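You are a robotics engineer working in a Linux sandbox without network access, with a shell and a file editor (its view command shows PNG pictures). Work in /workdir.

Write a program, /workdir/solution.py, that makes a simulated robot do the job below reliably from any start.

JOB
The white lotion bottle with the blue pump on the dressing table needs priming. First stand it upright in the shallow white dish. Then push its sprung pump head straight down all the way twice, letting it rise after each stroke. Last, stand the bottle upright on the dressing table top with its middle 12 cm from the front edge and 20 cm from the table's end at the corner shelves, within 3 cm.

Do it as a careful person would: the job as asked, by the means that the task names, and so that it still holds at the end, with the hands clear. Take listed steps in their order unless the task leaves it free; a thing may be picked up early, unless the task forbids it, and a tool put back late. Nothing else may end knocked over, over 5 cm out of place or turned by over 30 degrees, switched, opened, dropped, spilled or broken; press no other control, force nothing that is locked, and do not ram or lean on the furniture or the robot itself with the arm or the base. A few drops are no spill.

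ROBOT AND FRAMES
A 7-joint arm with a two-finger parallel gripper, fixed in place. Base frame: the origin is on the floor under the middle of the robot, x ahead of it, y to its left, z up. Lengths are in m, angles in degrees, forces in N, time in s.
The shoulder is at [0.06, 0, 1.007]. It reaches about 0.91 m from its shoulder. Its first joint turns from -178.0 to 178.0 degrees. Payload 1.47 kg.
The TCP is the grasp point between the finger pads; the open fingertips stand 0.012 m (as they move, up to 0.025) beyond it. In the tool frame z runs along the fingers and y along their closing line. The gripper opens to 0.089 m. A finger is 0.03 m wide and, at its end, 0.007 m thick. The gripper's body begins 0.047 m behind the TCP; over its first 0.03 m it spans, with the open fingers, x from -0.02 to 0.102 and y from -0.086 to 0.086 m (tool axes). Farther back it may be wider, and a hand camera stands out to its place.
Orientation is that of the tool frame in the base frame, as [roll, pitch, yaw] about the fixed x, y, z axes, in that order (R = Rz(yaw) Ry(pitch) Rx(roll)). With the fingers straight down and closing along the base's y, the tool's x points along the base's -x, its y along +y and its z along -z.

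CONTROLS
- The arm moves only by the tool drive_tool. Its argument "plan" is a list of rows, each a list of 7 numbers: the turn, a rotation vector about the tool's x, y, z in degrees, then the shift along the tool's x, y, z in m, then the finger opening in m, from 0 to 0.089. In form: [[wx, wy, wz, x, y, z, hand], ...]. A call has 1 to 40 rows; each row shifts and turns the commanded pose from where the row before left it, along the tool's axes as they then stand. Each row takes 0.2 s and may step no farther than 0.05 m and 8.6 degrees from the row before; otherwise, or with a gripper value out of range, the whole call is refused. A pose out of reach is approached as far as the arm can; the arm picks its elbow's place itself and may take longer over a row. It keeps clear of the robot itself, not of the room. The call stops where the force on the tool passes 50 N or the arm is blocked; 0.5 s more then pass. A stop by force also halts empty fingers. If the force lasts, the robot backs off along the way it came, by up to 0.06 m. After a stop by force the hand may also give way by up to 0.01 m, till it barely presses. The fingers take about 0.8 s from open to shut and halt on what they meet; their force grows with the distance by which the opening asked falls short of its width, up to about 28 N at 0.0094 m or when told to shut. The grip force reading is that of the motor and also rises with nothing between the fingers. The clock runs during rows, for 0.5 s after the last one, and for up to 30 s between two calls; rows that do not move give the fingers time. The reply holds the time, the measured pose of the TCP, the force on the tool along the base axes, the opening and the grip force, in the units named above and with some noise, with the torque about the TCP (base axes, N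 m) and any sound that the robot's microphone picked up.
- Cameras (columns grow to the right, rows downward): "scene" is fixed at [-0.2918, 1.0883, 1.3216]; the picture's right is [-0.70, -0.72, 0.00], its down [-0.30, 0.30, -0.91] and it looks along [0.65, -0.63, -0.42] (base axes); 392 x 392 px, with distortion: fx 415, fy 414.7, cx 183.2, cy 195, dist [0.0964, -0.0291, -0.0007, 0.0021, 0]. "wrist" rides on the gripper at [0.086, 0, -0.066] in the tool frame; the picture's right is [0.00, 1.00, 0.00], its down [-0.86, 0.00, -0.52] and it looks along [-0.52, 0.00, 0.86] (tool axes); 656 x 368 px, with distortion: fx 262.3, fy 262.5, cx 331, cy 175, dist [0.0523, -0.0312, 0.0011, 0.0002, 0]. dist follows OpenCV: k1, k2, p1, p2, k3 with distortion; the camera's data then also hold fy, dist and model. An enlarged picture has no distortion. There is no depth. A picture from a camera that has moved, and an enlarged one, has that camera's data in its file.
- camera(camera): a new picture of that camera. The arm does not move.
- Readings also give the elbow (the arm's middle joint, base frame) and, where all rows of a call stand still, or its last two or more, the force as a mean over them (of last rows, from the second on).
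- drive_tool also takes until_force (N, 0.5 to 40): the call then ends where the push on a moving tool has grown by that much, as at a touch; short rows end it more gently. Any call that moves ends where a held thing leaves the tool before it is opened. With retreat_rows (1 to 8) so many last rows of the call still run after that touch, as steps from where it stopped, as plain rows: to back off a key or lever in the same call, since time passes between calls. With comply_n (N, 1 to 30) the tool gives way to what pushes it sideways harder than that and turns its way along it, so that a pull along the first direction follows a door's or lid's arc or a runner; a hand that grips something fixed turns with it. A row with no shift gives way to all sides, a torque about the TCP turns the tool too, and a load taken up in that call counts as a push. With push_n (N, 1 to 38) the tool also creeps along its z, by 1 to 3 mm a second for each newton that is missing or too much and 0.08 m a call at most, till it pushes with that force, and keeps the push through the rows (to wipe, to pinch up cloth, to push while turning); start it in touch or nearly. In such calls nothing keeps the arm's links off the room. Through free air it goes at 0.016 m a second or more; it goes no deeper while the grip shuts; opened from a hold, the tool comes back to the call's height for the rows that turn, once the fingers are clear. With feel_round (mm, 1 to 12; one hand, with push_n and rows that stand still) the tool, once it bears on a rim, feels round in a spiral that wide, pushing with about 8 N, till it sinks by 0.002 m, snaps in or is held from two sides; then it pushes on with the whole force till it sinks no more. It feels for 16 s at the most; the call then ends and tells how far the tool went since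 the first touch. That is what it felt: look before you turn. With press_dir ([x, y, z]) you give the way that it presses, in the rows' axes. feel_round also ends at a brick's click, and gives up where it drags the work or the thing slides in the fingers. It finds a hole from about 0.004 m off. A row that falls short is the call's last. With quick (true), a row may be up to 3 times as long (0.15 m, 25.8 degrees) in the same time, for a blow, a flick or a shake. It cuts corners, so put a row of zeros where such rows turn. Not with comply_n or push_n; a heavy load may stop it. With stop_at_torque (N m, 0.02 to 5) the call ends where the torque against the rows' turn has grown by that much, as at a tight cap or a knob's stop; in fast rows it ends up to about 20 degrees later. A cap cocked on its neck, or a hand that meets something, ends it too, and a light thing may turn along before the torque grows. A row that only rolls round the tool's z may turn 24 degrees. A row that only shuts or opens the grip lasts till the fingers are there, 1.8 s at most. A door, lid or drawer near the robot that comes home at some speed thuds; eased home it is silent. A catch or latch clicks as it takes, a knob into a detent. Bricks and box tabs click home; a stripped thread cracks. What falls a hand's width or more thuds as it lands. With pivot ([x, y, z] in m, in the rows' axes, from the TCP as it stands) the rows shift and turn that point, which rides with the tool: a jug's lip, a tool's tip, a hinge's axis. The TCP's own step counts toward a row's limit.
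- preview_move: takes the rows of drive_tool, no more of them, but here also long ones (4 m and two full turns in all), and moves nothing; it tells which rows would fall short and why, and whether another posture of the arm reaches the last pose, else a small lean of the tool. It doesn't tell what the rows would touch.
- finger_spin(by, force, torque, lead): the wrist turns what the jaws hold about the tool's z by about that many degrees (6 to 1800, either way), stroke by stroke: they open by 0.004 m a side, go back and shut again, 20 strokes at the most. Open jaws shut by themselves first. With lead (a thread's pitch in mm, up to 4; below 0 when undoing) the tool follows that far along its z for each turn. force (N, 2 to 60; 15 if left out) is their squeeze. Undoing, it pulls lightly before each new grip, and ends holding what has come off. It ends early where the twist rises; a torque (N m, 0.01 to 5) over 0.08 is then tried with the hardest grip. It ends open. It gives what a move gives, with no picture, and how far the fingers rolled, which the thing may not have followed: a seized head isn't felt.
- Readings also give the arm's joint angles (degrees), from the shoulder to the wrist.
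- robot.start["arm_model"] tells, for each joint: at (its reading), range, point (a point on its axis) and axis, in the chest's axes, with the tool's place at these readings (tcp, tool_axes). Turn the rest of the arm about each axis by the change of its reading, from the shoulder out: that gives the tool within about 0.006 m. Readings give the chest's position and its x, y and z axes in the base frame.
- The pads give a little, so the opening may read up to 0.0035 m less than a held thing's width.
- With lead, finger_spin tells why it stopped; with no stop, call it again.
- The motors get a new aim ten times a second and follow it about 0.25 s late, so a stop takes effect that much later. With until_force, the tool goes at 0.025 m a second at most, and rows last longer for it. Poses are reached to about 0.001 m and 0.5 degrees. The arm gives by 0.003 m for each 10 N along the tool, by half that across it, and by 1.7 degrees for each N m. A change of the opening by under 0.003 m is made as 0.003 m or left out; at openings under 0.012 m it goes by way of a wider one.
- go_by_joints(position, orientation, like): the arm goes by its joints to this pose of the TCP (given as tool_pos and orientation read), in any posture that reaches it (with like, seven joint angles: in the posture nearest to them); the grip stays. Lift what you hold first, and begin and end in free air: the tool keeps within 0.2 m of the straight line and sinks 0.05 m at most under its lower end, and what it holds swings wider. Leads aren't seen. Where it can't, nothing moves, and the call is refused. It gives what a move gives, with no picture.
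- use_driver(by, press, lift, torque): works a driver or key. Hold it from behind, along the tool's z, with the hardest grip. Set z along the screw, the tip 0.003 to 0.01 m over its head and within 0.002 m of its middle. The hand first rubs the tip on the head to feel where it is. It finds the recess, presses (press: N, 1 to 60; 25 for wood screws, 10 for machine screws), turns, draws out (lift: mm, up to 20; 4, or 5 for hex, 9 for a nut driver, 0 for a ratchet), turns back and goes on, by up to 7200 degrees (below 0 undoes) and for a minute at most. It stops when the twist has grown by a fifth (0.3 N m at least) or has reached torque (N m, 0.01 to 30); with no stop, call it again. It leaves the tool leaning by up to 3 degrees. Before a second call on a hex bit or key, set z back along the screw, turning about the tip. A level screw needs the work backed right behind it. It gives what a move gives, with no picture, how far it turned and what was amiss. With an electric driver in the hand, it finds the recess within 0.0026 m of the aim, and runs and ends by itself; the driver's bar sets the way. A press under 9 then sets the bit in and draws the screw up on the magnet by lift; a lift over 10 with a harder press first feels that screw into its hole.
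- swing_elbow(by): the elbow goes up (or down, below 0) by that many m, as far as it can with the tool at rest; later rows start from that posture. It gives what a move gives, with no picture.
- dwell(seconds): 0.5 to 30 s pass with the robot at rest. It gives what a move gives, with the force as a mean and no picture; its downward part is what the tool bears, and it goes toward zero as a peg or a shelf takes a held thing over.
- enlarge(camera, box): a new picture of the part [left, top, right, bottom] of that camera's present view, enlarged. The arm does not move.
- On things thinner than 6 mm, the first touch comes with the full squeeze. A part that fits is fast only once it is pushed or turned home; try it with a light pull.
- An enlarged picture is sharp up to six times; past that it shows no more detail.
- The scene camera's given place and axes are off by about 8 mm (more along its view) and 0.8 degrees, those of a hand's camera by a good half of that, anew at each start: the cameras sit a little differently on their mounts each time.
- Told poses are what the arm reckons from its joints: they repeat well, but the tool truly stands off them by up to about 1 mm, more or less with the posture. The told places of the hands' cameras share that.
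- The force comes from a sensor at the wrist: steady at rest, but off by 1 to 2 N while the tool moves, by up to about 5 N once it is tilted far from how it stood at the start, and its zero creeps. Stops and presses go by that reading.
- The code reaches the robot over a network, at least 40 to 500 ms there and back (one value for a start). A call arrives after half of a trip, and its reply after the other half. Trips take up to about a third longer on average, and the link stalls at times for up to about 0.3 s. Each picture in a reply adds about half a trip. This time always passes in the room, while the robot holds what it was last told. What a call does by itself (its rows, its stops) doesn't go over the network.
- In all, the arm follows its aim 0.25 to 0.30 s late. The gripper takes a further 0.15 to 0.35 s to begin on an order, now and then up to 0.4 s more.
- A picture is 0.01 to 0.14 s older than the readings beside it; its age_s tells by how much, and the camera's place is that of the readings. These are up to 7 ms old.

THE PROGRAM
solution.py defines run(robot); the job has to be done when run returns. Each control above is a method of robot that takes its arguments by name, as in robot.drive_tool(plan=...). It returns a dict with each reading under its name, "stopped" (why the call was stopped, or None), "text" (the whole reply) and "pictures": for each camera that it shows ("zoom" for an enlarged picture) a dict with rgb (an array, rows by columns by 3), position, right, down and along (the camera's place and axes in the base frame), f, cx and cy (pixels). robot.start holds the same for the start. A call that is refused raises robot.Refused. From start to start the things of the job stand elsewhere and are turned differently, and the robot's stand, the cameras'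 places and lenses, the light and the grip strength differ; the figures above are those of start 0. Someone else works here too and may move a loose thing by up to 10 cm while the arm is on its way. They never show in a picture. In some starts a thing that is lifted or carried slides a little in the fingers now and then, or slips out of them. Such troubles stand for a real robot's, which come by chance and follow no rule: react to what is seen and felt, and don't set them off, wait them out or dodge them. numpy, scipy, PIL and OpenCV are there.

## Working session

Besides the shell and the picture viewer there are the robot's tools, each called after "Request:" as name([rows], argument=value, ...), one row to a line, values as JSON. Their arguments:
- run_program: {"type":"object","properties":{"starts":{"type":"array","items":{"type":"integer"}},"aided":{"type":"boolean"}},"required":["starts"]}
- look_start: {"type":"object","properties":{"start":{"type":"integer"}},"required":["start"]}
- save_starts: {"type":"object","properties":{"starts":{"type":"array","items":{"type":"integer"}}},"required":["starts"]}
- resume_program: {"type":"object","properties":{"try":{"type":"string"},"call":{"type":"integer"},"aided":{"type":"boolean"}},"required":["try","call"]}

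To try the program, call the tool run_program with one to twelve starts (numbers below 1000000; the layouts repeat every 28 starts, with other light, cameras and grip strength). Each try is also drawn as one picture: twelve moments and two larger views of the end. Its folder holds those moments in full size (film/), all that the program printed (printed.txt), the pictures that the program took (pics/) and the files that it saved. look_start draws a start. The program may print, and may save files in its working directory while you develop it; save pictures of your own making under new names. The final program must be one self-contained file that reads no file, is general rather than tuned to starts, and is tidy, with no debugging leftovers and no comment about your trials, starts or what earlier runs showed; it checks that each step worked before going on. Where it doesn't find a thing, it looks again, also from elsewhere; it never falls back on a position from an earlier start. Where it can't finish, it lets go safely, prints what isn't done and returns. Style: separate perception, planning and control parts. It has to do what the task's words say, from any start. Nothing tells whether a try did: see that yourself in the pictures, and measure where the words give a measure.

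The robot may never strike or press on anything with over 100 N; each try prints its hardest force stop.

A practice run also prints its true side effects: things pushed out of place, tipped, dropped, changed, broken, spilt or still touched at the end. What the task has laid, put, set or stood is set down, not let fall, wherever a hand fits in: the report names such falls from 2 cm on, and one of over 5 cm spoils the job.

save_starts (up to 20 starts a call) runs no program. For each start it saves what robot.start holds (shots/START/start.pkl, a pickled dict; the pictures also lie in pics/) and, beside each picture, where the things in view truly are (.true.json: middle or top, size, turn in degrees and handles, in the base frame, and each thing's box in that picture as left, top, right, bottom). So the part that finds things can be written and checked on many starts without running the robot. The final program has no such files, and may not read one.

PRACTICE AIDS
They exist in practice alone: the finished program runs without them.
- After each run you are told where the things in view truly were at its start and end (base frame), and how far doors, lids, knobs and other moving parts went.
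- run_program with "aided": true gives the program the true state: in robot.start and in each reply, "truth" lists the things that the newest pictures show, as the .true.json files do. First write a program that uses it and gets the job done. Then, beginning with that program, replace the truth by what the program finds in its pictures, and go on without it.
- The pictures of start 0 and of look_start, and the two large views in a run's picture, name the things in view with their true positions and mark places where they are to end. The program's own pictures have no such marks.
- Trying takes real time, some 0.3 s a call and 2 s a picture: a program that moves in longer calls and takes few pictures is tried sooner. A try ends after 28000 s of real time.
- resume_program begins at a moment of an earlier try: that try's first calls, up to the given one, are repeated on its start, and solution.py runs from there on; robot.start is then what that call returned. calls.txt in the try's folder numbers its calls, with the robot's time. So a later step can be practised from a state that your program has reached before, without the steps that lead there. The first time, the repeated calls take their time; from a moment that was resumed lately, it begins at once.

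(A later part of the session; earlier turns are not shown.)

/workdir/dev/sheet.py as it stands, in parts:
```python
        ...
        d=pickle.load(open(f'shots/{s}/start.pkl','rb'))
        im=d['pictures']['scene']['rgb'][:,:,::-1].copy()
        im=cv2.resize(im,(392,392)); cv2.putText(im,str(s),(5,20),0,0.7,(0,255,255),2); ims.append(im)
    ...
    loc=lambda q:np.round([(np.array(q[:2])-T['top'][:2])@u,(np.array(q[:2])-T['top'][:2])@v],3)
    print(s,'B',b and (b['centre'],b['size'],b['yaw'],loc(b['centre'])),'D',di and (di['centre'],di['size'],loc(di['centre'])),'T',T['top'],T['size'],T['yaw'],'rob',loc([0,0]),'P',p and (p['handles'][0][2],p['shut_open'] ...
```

View /workdir/dev/sheet_scene0.png

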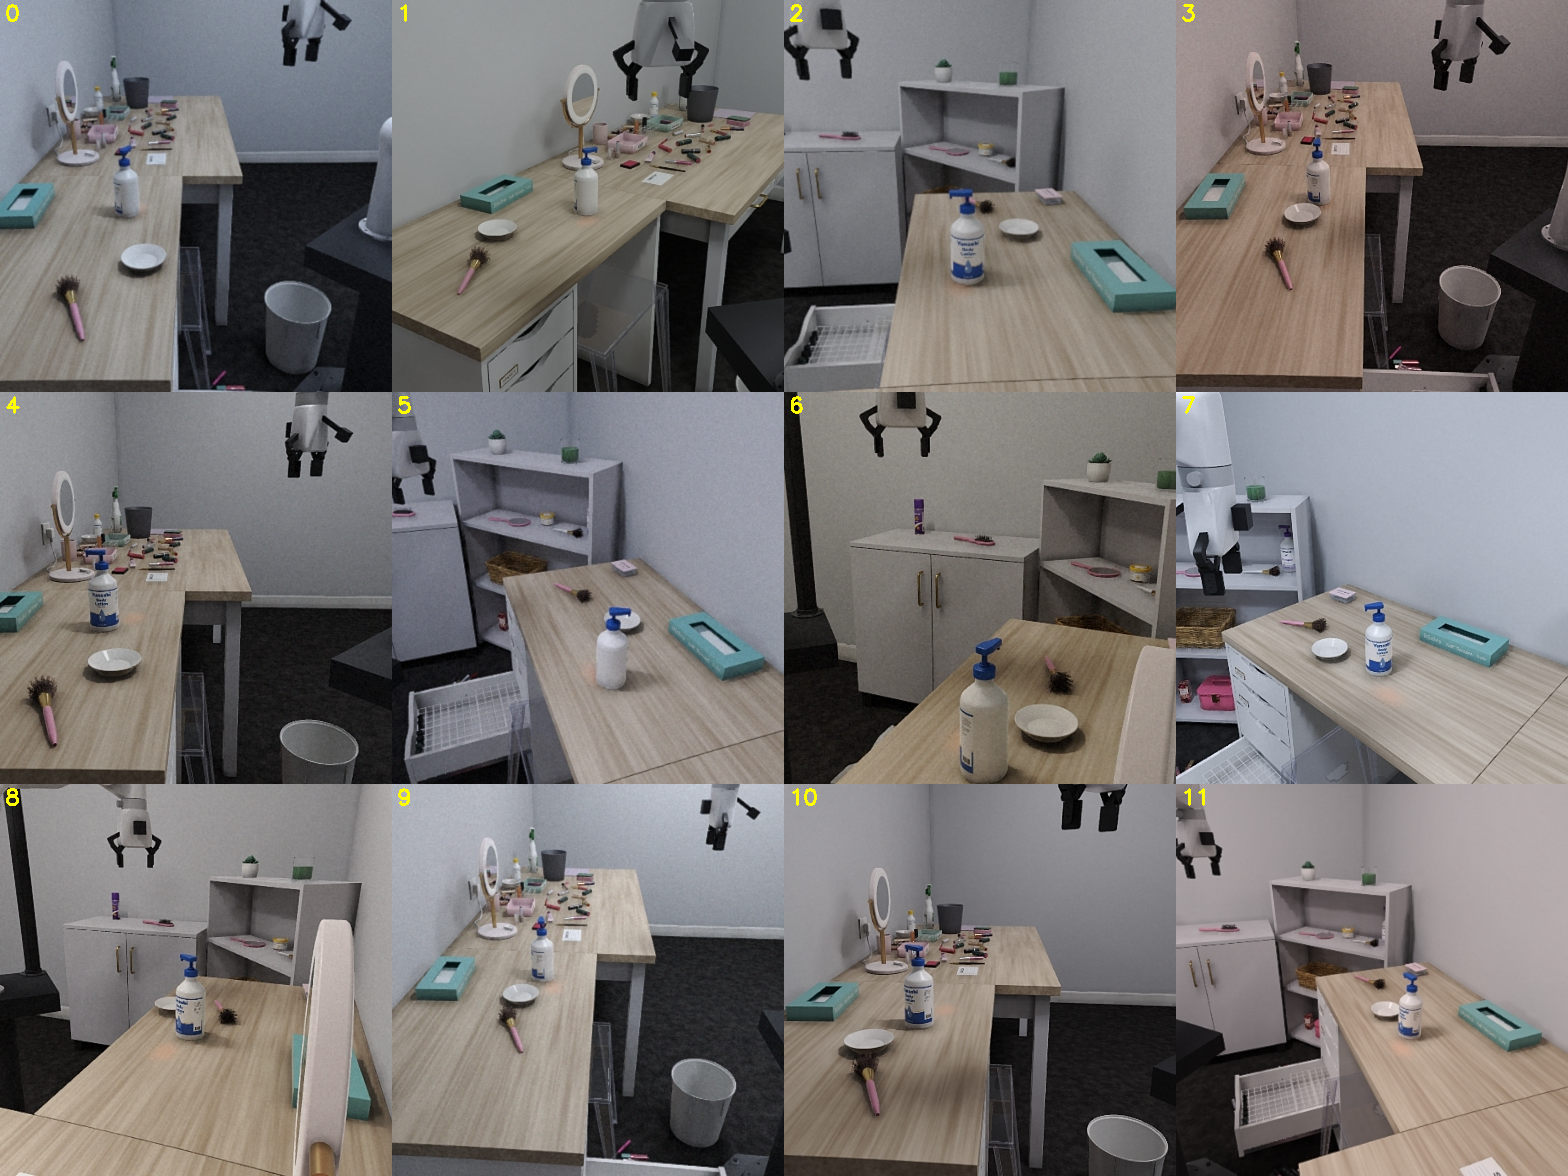

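View /workdir/dev/sheet_wrist0.png

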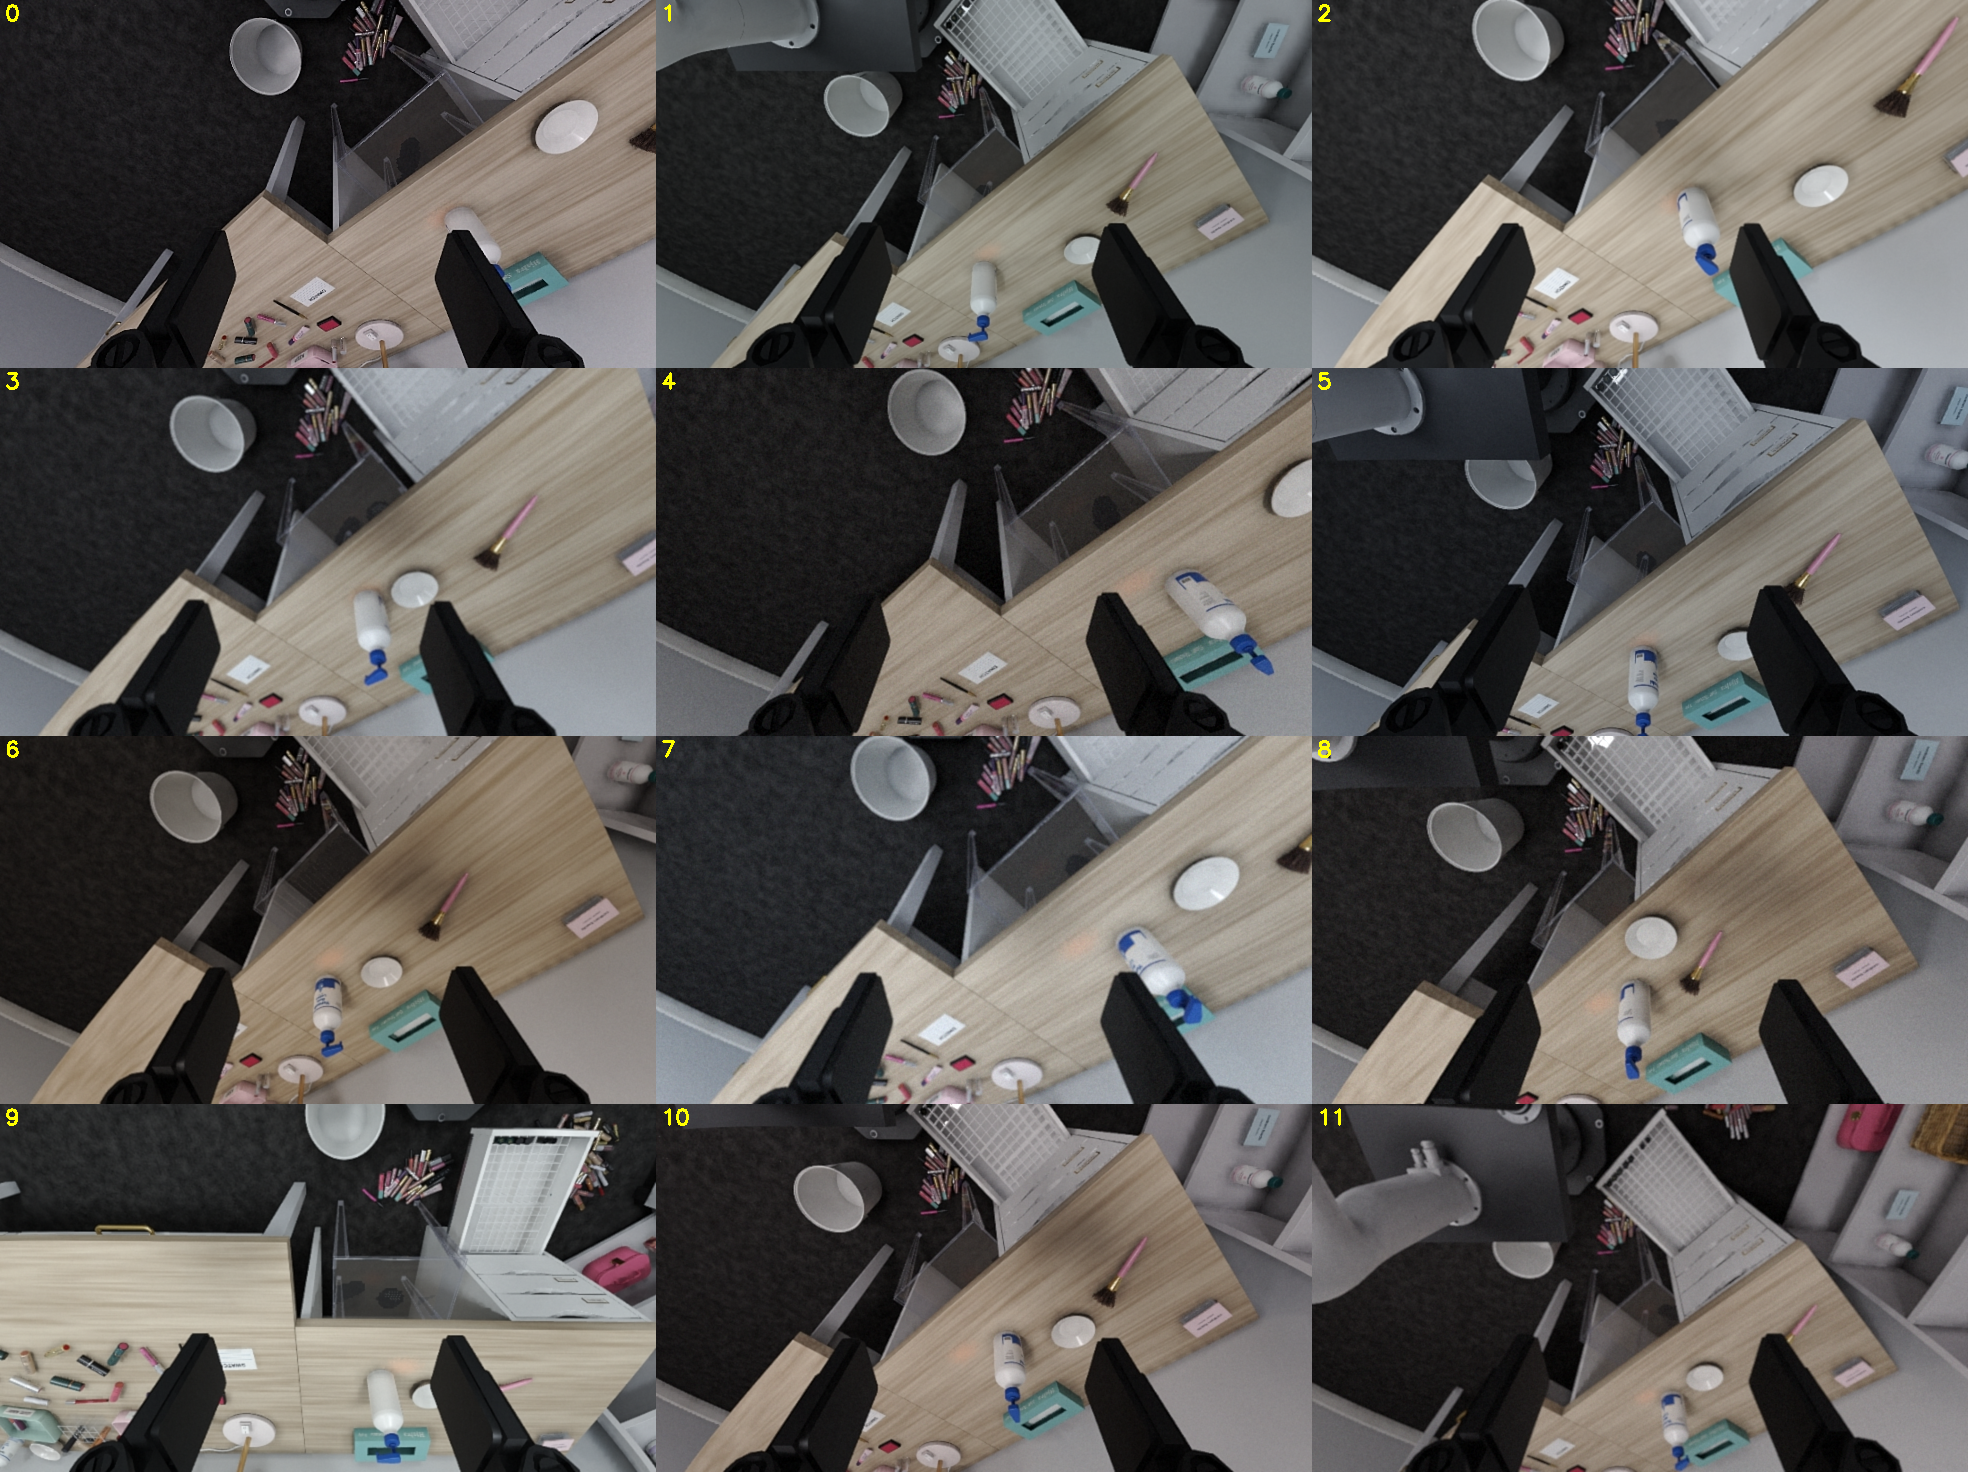

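View /workdir/dev/sheet_scene12.png

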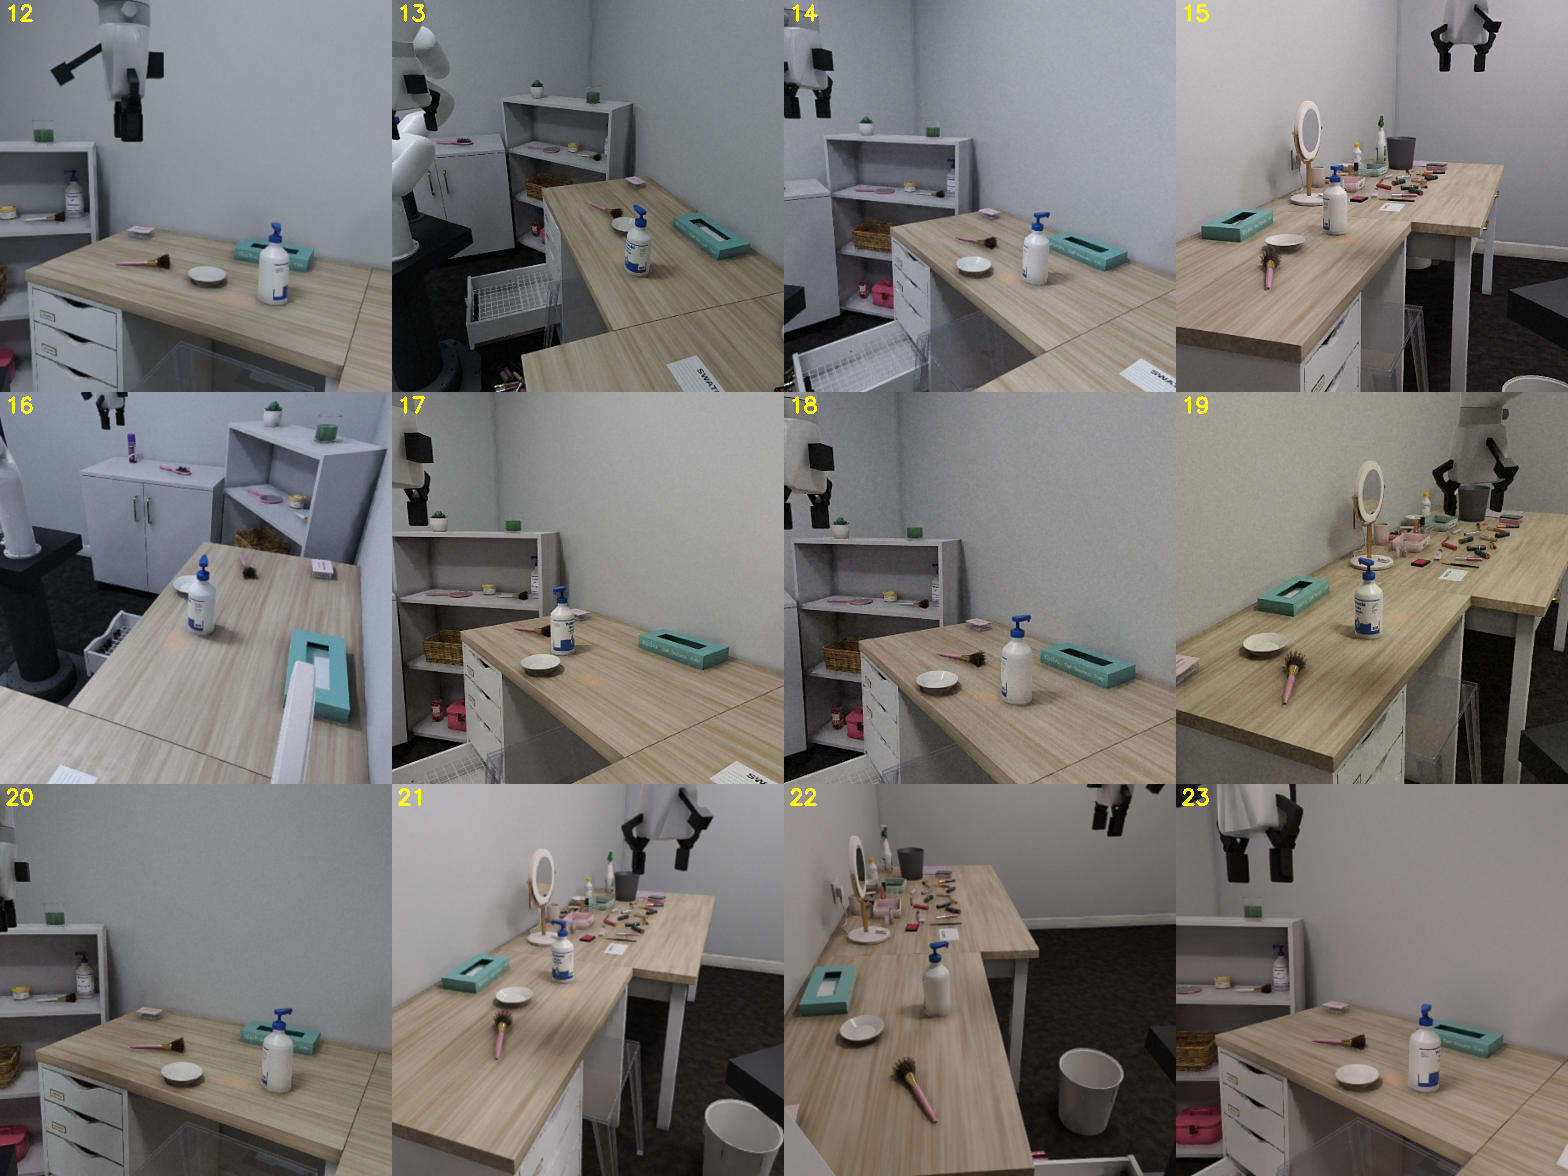

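View /workdir/dev/sheet_wrist12.png

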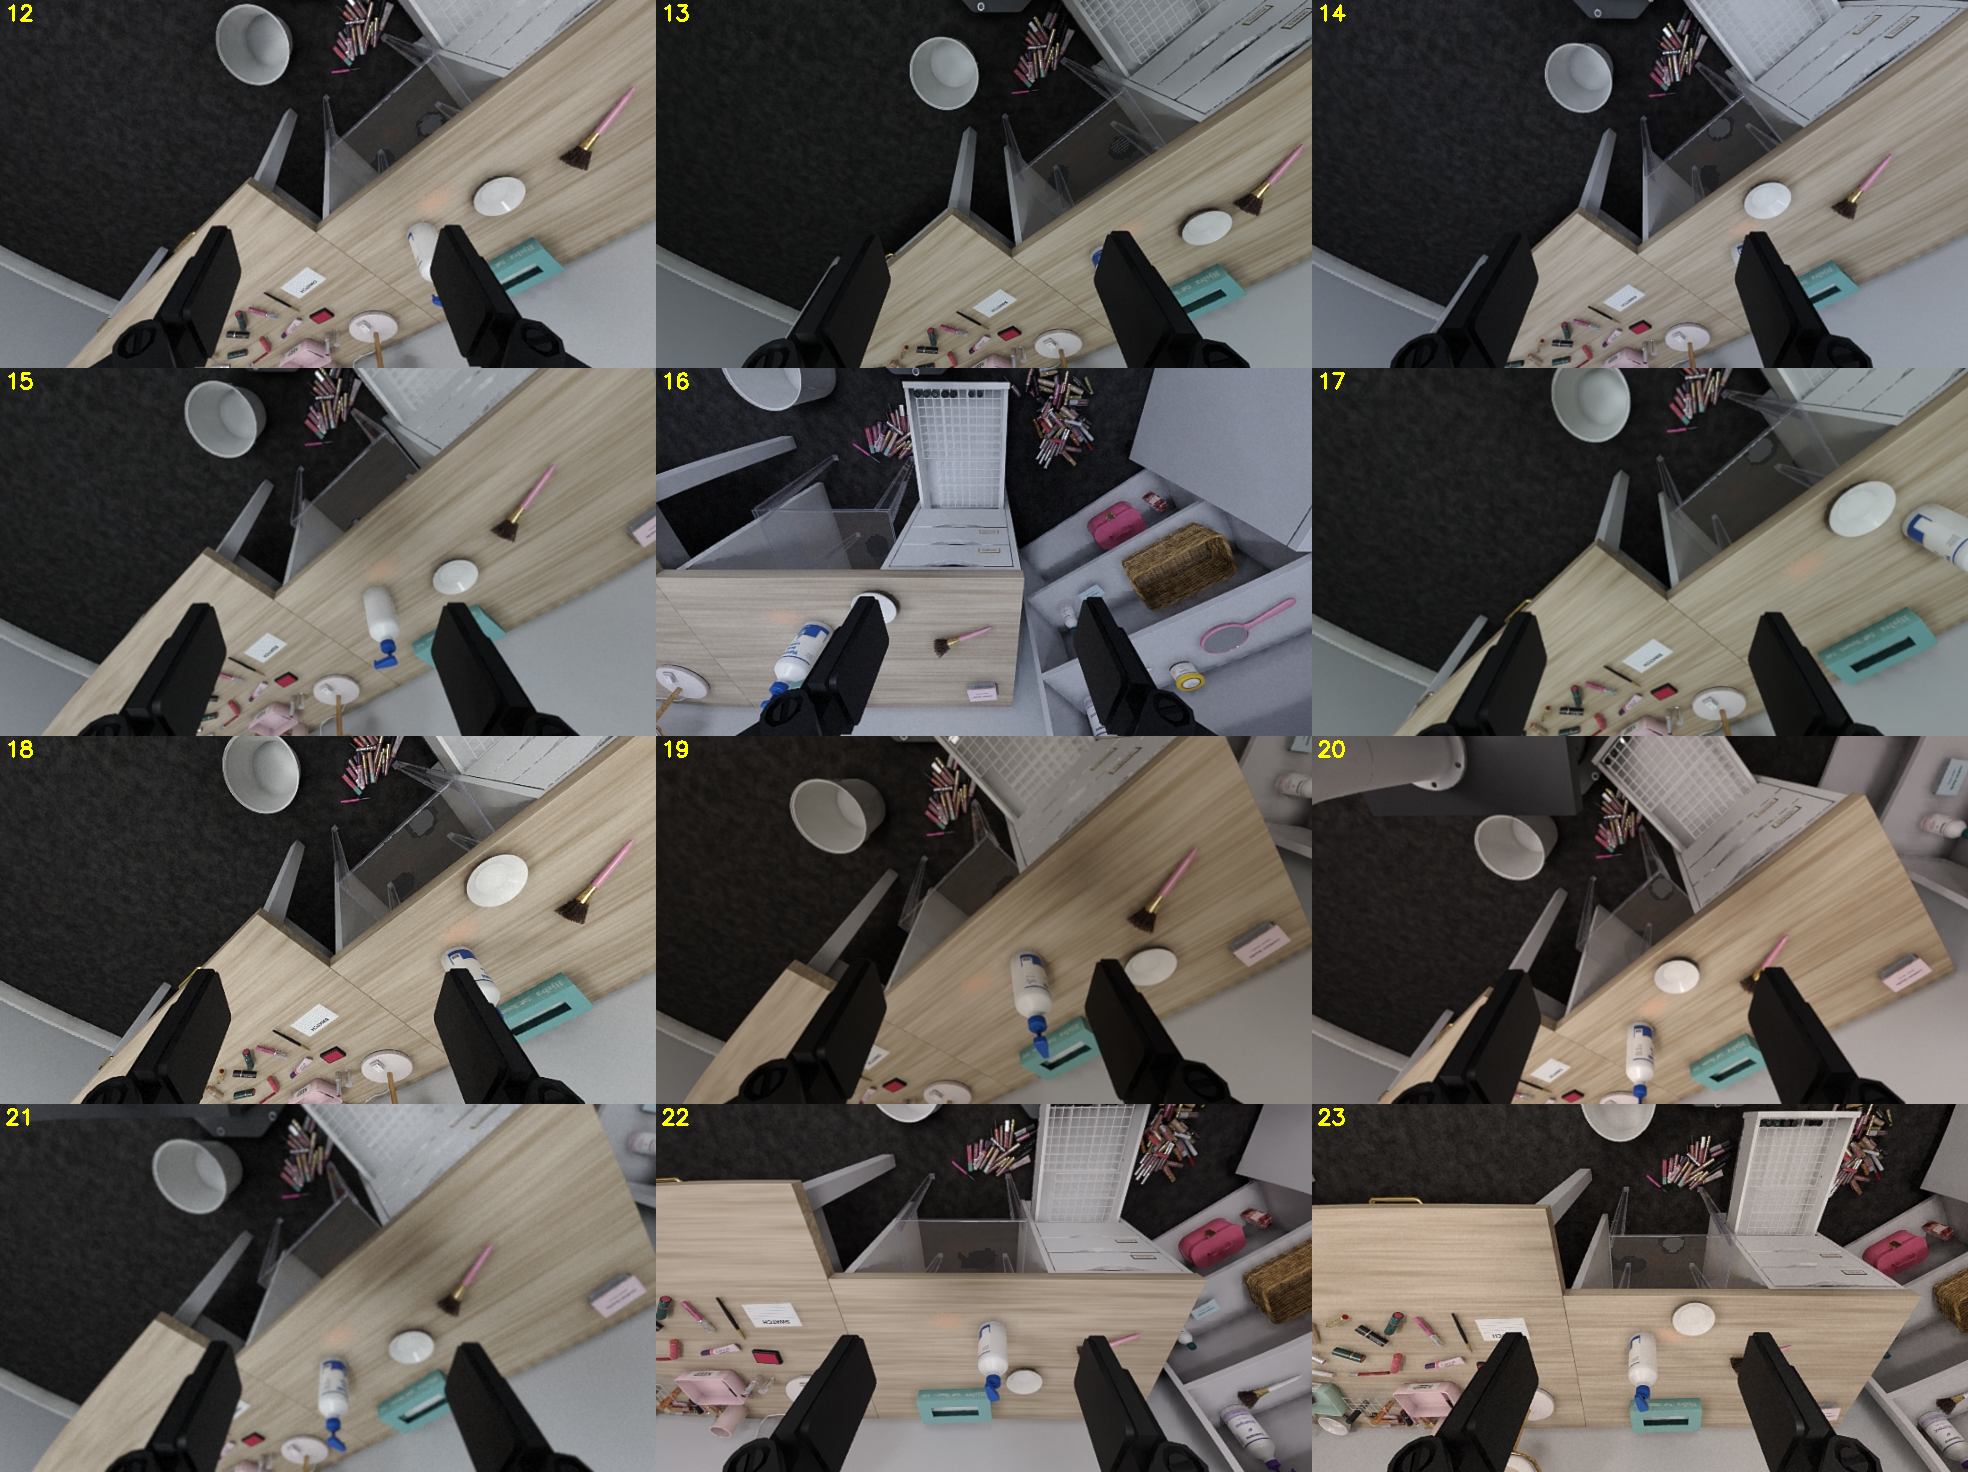

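```bash
cd /workdir; cat > dev/lib0.py <<'E'
import numpy as np, cv2, pickle
from scipy.spatial.transform import Rotation as Rot
def Rof(r): return Rot.from_euler('xyz', r['orientation'], degrees=True).as_matrix()
def side(az, tilt, up=True):
    a,t=np.radians(az),np.radians(tilt)
    z=np.array([np.cos(a)*np.cos(t),np.sin(a)*np.cos(t),-np.sin(t)])
    x=np.array([np.cos(a)*np.sin(t),np.sin(a)*np.sin(t),np.cos(t)])*(1 if up else -1)
    return np.column_stack([x,np.cross(z,x),z])
def rpy(R): return Rot.from_matrix(R).as_euler('xyz',degrees=True).tolist()
def rows(p0,R0,p1,R1,hand,step=0.04,turn=7.5):
    w=Rot.from_matrix(R0.T@R1).as_rotvec()
    n=max(1,int(np.ceil(max(np.linalg.norm(p1-p0)/step,np.degrees(np.linalg.norm(w))/turn))))
    out=[]
    for i in range(n):
        Ri=R0@Rot.from_rotvec(w*i/n).as_matrix()
        out.append([*np.degrees(w/n),*(Ri.T@(p1-p0)/n),hand])
    return [[float(v) for v in r] for r in out]
def proj(pic,P):
    P=np.atleast_2d(P)-pic['position']; z=P@pic['along']; x=P@pic['right']/z; y=P@pic['down']/z
    d=pic.get('dist'); 
    if d is not None:
        r2=x*x+y*y; k=1+d[0]*r2+d[1]*r2*r2+d[4]*r2**3
        x,y=x*k+2*d[2]*x*y+d[3]*(r2+2*x*x), y*k+d[2]*(r2+2*y*y)+2*d[3]*x*y
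    return np.column_stack([pic['cx']+pic['f']*x,pic['cy']+pic.get('fy',pic['f'])*y])
class A:
    def __init__(s,robot): s.r=robot; s.last=robot.start; s.log=[robot.start]; s.hand=0.089
    def take(s,r,tag=''):
        s.log.append(r)
        if 'tool_pos' in r: s.last=r
        print('##',tag,r['text'].replace('\n',' | '), list(r.get('pictures',{})))
        return r
    @property
    def p(s): return np.array(s.last['tool_pos'])
    @property
    def R(s): return Rof(s.last)
    def move(s,p,R=None,hand=None,step=0.04,**k):
        if hand is not None: s.hand=hand
        R=s.R if R is None else R
        pl=rows(s.p,s.R,np.array(p,float),R,s.hand,step)
        print('want',np.round(p,4),np.round(rpy(R),1))
        for i in range(0,len(pl),40): r=s.take(s.r.drive_tool(plan=pl[i:i+40],**k),'move')
        return r
    def zoom(s,cam,P,half):
        pic=s.take(s.r.camera(camera=cam),'cam')['pictures'][cam]
        u,v=proj(pic,P)[0]; H,W=pic['rgb'].shape[:2]
        u=min(max(u,half),W-half); v=min(max(v,half),H-half)
        return s.take(s.r.enlarge(camera=cam,box=[int(u-half),int(v-half),int(u+half),int(v+half)]),'zoom')
    def save(s): pickle.dump(s.log,open('log.pkl','wb'))
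def truth(r,name):
    for t in r['truth']:
        if t['name']==name: return t
E
cat dev/lib0.py - > solution.py <<'E'
def run(robot):
    a=A(robot)
    print(robot.start['truth'])
    B=np.array(truth(robot.start,'body lotion pump bottle')['centre'])
    D=np.array(truth(robot.start,'trinket dish')['centre'])
    a.zoom('scene',B+[0,0,0.015],50)
    a.zoom('scene',D,33)
    c=robot.start['pictures']['scene']
    az=np.degrees(np.arctan2(c['along'][1],c['along'][0]))
    print('cam az',az)
    p=np.array([0.42,0.30,1.06])
    a.take(robot.go_by_joints(position=p.tolist(),orientation=rpy(side(az-90,90))),'gbj')
    a.zoom('scene',a.p+[0,0,0.07],70)
    a.move(p,side(az,90))
    a.zoom('scene',a.p+[0,0,0.07],70)
    a.move(p,side(az,90),hand=0.0)
    a.move(p,side(az,90),hand=0.0)
    a.zoom('scene',a.p+[0,0,0.07],70)
    a.move(p,side(az-90,90))
    a.zoom('scene',a.p+[0,0,0.07],70)
    a.move([0.36,0.30,1.10],side(45,25),hand=0.089)
    a.take(robot.camera(camera='wrist'))
    a.take(robot.camera(camera='scene'))
    a.zoom('wrist',B+[0,0,0.015],70)
    a.take(robot.enlarge(camera='wrist',box=[0,0,656,368]))
    a.take(robot.enlarge(camera='wrist',box=[0,0,328,184]))
    a.save()
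E
```

```text
(no output)
```

Request:
run_program(starts=[12], aided=true)

```text
start 12: the program ran to its end; ended at 30 s after 24 calls; force stops 0; side effects: none; picture: runs/004_start12/film.png
truly, at the start (base frame, m): body lotion pump bottle middle [0.771, 0.341, 0.823], turned 73.0 degrees; trinket dish middle [0.643, 0.49, 0.747], turned -20.0 degrees; body lotion pump bottle pump middle [0.768, 0.332, 0.933], slid to -0.0 (shut 0.0, open 0.013); dressing table top top [0.594, 0.538, 0.735], turned -45.0 degrees
truly, at the end (base frame, m): body lotion pump bottle middle [0.771, 0.341, 0.823], turned 73.0 degrees; trinket dish middle [0.643, 0.49, 0.747], turned -20.0 degrees; body lotion pump bottle pump middle [0.768, 0.332, 0.933], slid to -0.0 (shut 0.0, open 0.013); dressing table top top [0.594, 0.538, 0.735], turned -45.0 degrees
truly, parts that move: body lotion pump bottle pump slides from 0 (shut) to 13 (open) mm: -0 at the start, -0 to -0 on the way, -0 at the end
.0, 1.0]] []
## cam taken ['scene']
## zoom 2.81 times; it has an f, cx and cy of its own ['zoom']
want [0.42 0.3  1.06] [180.    0.   74.9]
## move t: 15.6 | tool_pos: [0.4208, 0.2996, 1.06] | orientation: [179.9, 0.0, 74.6] | contact_force: [-0.1, -0.2, -0.3] | moment: [0.03, -0.01, 0.0] | grip_width: 0.0 | grip_force: 19.5 | joint angles: [45.1, -2.2, -5.2, 104.1, -0.3, 78.0, -34.7] | elbow: [0.092, 0.026, 1.302] | joints allow a turn about the tool's z of: [210.0, -140.0] | chest position: [-0.0001, -0.0001, 1.007] | chest axes: [[1.0, 0.0, 0.0], [0.0, 1.0, 0.0], [0.0, 0.0, 1.0]] []
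want [0.42 0.3  1.06] [180.    0.   74.9]
## move t: 16.9 | tool_pos: [0.4199, 0.3008, 1.0595] | orientation: [-179.6, 0.0, 75.1] | contact_force: [0.2, -0.3, 0.0] | moment: [0.04, 0.02, 0.0] | grip_width: 0.0 | grip_force: 22.5 | joint angles: [45.1, -1.8, -5.2, 103.7, 0.1, 78.4, -35.3] | elbow: [0.0939, 0.0272, 1.3019] | joints allow a turn about the tool's z of: [210.0, -140.0] | chest position: [-0.0001, -0.0001, 1.007] | chest axes: [[1.0, 0.0, 0.0], [0.0, 1.0, 0.0], [0.0, 0.0, 1.0]] []
## cam taken ['scene']
## zoom 2.81 times; it has an f, cx and cy of its own ['zoom']
want [0.42 0.3  1.06] [180.    0.  -15.1]
## move t: 21.6 | tool_pos: [0.4192, 0.2994, 1.06] | orientation: [-179.9, 0.0, -15.5] | contact_force: [0.0, 0.1, 0.1] | moment: [-0.02, 0.0, 0.0] | grip_width: 0.0 | grip_force: 22.3 | joint angles: [41.9, -2.4, -2.1, 104.4, -0.1, 77.9, 55.4] | elbow: [0.091, 0.025, 1.302] | joints allow a turn about the tool's z of: [120.0, -230.0] | chest position: [-0.0001, -0.0001, 1.007] | chest axes: [[1.0, 0.0, 0.0], [0.0, 1.0, 0.0], [0.0, 0.0, 1.0]] []
## cam taken ['scene']
## zoom 2.81 times; it has an f, cx and cy of its own ['zoom']
want [0.36 0.3  1.1 ] [180. -65.  45.]
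## move t: 26.4 | tool_pos: [0.3598, 0.2999, 1.0995] | orientation: [179.5, -64.9, 45.6] | contact_force: [-0.5, -1.9, 0.0] | moment: [0.11, -0.03, 0.13] | grip_width: 0.0887 | grip_force: 0.1 | joint angles: [43.2, -42.1, -7.3, 164.2, -33.9, -8.0, 25.8] | elbow: [-0.05, -0.113, 1.2592] | joints allow a turn about the tool's z of: [350.0, -240.0] | chest position: [-0.0001, -0.0001, 1.007] | chest axes: [[1.0, 0.0, 0.0], [0.0, 1.0, 0.0], [0.0, 0.0, 1.0]] []
##  taken ['wrist']
##  taken ['scene']
## cam taken ['wrist']
## zoom 2.69 times; it has an f, cx and cy of its own ['zoom']
##  0.96 times; it has an f, cx and cy of its own ['zoom']
##  1.92 times; it has an f, cx and cy of its own ['zoom']
```

```bash
cd /workdir; ls runs/004_start12 runs/004_start12/pics; head -c 3000 runs/004_start12/printed.txt; cat runs/004_start12/calls.txt | cut -c1-200; python3 -c "
import cv2,glob
for f in sorted(glob.glob('runs/004_start12/pics/*.png')): print(f,cv2.imread(f).shape)"
```

```text
runs/004_start12:
calls.txt
film
film.png
log.pkl
pics
printed.txt
solution.py

runs/004_start12/pics:
000_scene.json
000_scene.png
000_wrist.json
000_wrist.png
001_scene.json
001_scene.png
002_zoom.json
002_zoom.png
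003_scene.json
003_scene.png
004_zoom.json
004_zoom.png
007_scene.json
007_scene.png
008_zoom.json
008_zoom.png
010_scene.json
010_scene.png
011_zoom.json
011_zoom.png
014_scene.json
014_scene.png
015_zoom.json
015_zoom.png
017_scene.json
017_scene.png
018_zoom.json
018_zoom.png
020_wrist.json
020_wrist.png
021_scene.json
021_scene.png
022_wrist.json
022_wrist.png
023_zoom.json
023_zoom.png
024_zoom.json
024_zoom.png
025_zoom.json
025_zoom.png
[{'name': 'body lotion pump bottle', 'centre': [0.771, 0.341, 0.823], 'size': [0.072, 0.072, 0.177], 'yaw': 73.0, 'tilt': 0, 'foot_top_z': [0.735, 0.912]}, {'name': 'trinket dish', 'centre': [0.643, 0.49, 0.747], 'size': [0.11, 0.11, 0.024], 'yaw': -20.0, 'tilt': 0, 'foot_top_z': [0.735, 0.759]}, {'name': 'body lotion pump bottle pump', 'centre': [0.768, 0.332, 0.933], 'handles': [[0.771, 0.341, 0.94]], 'moves': 'slides', 'axis': [0.0, 0.0, -1.0], 'now': -0.0, 'shut_open': [0.0, 0.013]}, {'name': 'dressing table top', 'top': [0.594, 0.538, 0.735], 'size': [0.8, 0.36], 'yaw': -45.0}]
## cam taken ['scene']
## zoom 3.95 times; it has an f, cx and cy of its own ['zoom']
## cam taken ['scene']
## zoom 5.96 times; it has an f, cx and cy of its own ['zoom']
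cam az 74.88855429676299
## gbj t: 7.6 | tool_pos: [0.4199, 0.2998, 1.0605] | orientation: [-180.0, 0.0, -15.3] | contact_force: [0.2, 0.1, 0.2] | moment: [-0.01, 0.02, -0.01] | grip_width: 0.0887 | grip_force: 0.1 | joint angles: [45.5, -2.2, -5.6, 104.0, -0.2, 78.2, 55.3] | elbow: [0.0921, 0.026, 1.3019] | chest position: [-0.0001, -0.0001, 1.007] | chest axes: [[1.0, 0.0, 0.0], [0.0, 1.0, 0.0], [0.0, 0.0, 1.0]] []
## cam taken ['scene']
## zoom 2.81 times; it has an f, cx and cy of its own ['zoom']
want [0.42 0.3  1.06] [180.    0.   74.9]
## move t: 12.5 | tool_pos: [0.4197, 0.2999, 1.0603] | orientation: [179.9, 0.0, 75.3] | contact_force: [-0.2, -0.2, 0.0] | moment: [0.03, -0.03, 0.0] | grip_width: 0.0887 | grip_force: 0.1 | joint angles: [45.1, -2.3, -5.1, 104.2, -0.3, 78.0, -35.2] | elbow: [0.0919, 0.0251, 1.3019] | joints allow a turn about the tool's z of: [210.0, -140.0] | chest position: [-0.0001, -0.0001, 1.007] | chest axes: [[1.0, 0.0, 0.0], [0.0, 1.0, 0.0], [0.0, 0.0, 1.0]] []
## cam taken ['scene']
## zoom 2.81 times; it has an f, cx and cy of its own ['zoom']
want [0.42 0.3  1.06] [180.    0.   74.9]
## move t: 15.6 | tool_pos: [0.4208, 0.2996, 1.06] | orientation: [179.9, 0.0, 74.6] | contact_force: [-0.1, -0.2, -0.3] | moment: [0.03, -0.01, 0.0] | grip_width: 0.0 | grip_force: 19.5 | joint angles: [45.1, -2.2, -5.2, 104.1, -0.3, 78.0, -34.7] | elbow: [0.092, 0.026, 1.302] | joints allow a turn about the tool's z of: [210.0, -140.0] | chest position: [-0.0001, -0.0001, 1.007] | chest axes: [[1.0, 0.0, 0.0], [0.0, 1.0, 0.0], [0.0, 0.0, 1.0]] []
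want [0.42 0.3  1.06] [180.    0.   74.9]
## move t: 16.9 | tool_pos: [0.4199, 0.3008, 1.0595] | orientation: [-179.6, 0.0, 75.1] | contact_force: [0.2, -0.3, 0.0] | moment: [0.04, 0.02, 0.0] | grip_width: 0.0 | grip_force: 22.5 | joint angles: [45.1, -1.8, -5.2, 103.7, 0.1, 78.4, -35.3] | elbow: [0.0939, 0.0272, 1.3019] | joints allow a turn about the tool's z of: [210.0, -140.0] | chest position: [-0.0001, -0.0001, 1.007] | chest axes: [[1.0, 0.0, 0.0], [0.0, 1.0, 0.0], [0.0, 0.0, 1.0]] []
## cam taken ['scene']
## zoom 2.81 times; it has an f, cx and cy of its own ['zoom']
want [0.42 0.3  1.06] [180.    0.  -15.1]
## move t: 21.6 | tool_p1 0.3 s camera
2 1.1 s enlarge
3 1.8 s camera
4 2.5 s enlarge
5 7.6 s go_by_joints
6 8.0 s camera
7 8.7 s enlarge
8 12.5 s drive_tool
9 12.9 s camera
10 13.7 s enlarge
11 15.6 s drive_tool
12 16.9 s drive_tool
13 17.3 s camera
14 17.8 s enlarge
15 21.6 s drive_tool
16 22.1 s camera
17 22.8 s enlarge
18 26.4 s drive_tool
19 26.8 s camera
20 27.4 s camera
21 28.0 s camera
22 28.6 s enlarge
23 29.3 s enlarge
24 30.0 s enlarge
runs/004_start12/pics/000_scene.png (392, 392, 3)
runs/004_start12/pics/000_wrist.png (368, 656, 3)
runs/004_start12/pics/001_scene.png (392, 392, 3)
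runs/004_start12/pics/002_zoom.png (392, 392, 3)
runs/004_start12/pics/003_scene.png (392, 392, 3)
runs/004_start12/pics/004_zoom.png (392, 392, 3)
runs/004_start12/pics/007_scene.png (392, 392, 3)
runs/004_start12/pics/008_zoom.png (392, 392, 3)
runs/004_start12/pics/010_scene.png (392, 392, 3)
runs/004_start12/pics/011_zoom.png (392, 392, 3)
runs/004_start12/pics/014_scene.png (392, 392, 3)
runs/004_start12/pics/015_zoom.png (392, 392, 3)
runs/004_start12/pics/017_scene.png (392, 392, 3)
runs/004_start12/pics/018_zoom.png (392, 392, 3)
runs/004_start12/pics/020_wrist.png (368, 656, 3)
runs/004_start12/pics/021_scene.png (392, 392, 3)
runs/004_start12/pics/022_wrist.png (368, 656, 3)
runs/004_start12/pics/023_zoom.png (373, 656, 3)
runs/004_start12/pics/024_zoom.png (373, 656, 3)
runs/004_start12/pics/025_zoom.png (373, 656, 3)
```

```bash
cd /workdir; cat > dev/mont.py <<'E'
import sys,cv2,numpy as np
out,cols,sc=sys.argv[1],int(sys.argv[2]),float(sys.argv[3])
ims=[cv2.imread(f) for f in sys.argv[4:]]
H=max(i.shape[0] for i in ims);W=max(i.shape[1] for i in ims)
L=[]
for f,i in zip(sys.argv[4:],ims):
    c=np.zeros((H,W,3),np.uint8);c[:i.shape[0],:i.shape[1]]=i
    c=cv2.resize(c,None,fx=sc,fy=sc,interpolation=cv2.INTER_CUBIC if sc>1 else cv2.INTER_AREA)
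    cv2.putText(c,f.split('/')[-1][:-4],(3,14),0,0.45,(0,255,255),1);L.append(c)
while len(L)%cols:L.append(np.zeros_like(L[0]))
cv2.imwrite(out,np.vstack([np.hstack(L[i:i+cols]) for i in range(0,len(L),cols)]))
E
P=runs/004_start12/pics; python3 dev/mont.py dev/m.png 3 1.5 $P/002_zoom.png $P/004_zoom.png $P/008_zoom.png $P/011_zoom.png $P/015_zoom.png $P/018_zoom.png;  python3 dev/mont.py dev/m2.png 2 1.2 $P/020_wrist.png $P/021_scene.png $P/023_zoom.png $P/025_zoom.png; cat $P/025_zoom.json
```

```text
{"position": [0.3432, 0.2838, 1.2059], "right": [0.7071, -0.7071, 0.0036], "down": [-0.5864, -0.5892, -0.5558], "along": [0.3951, 0.3909, -0.8313], "f": 503.8, "cx": 661.5, "cy": 353.1, "age_s": 0.029}
```

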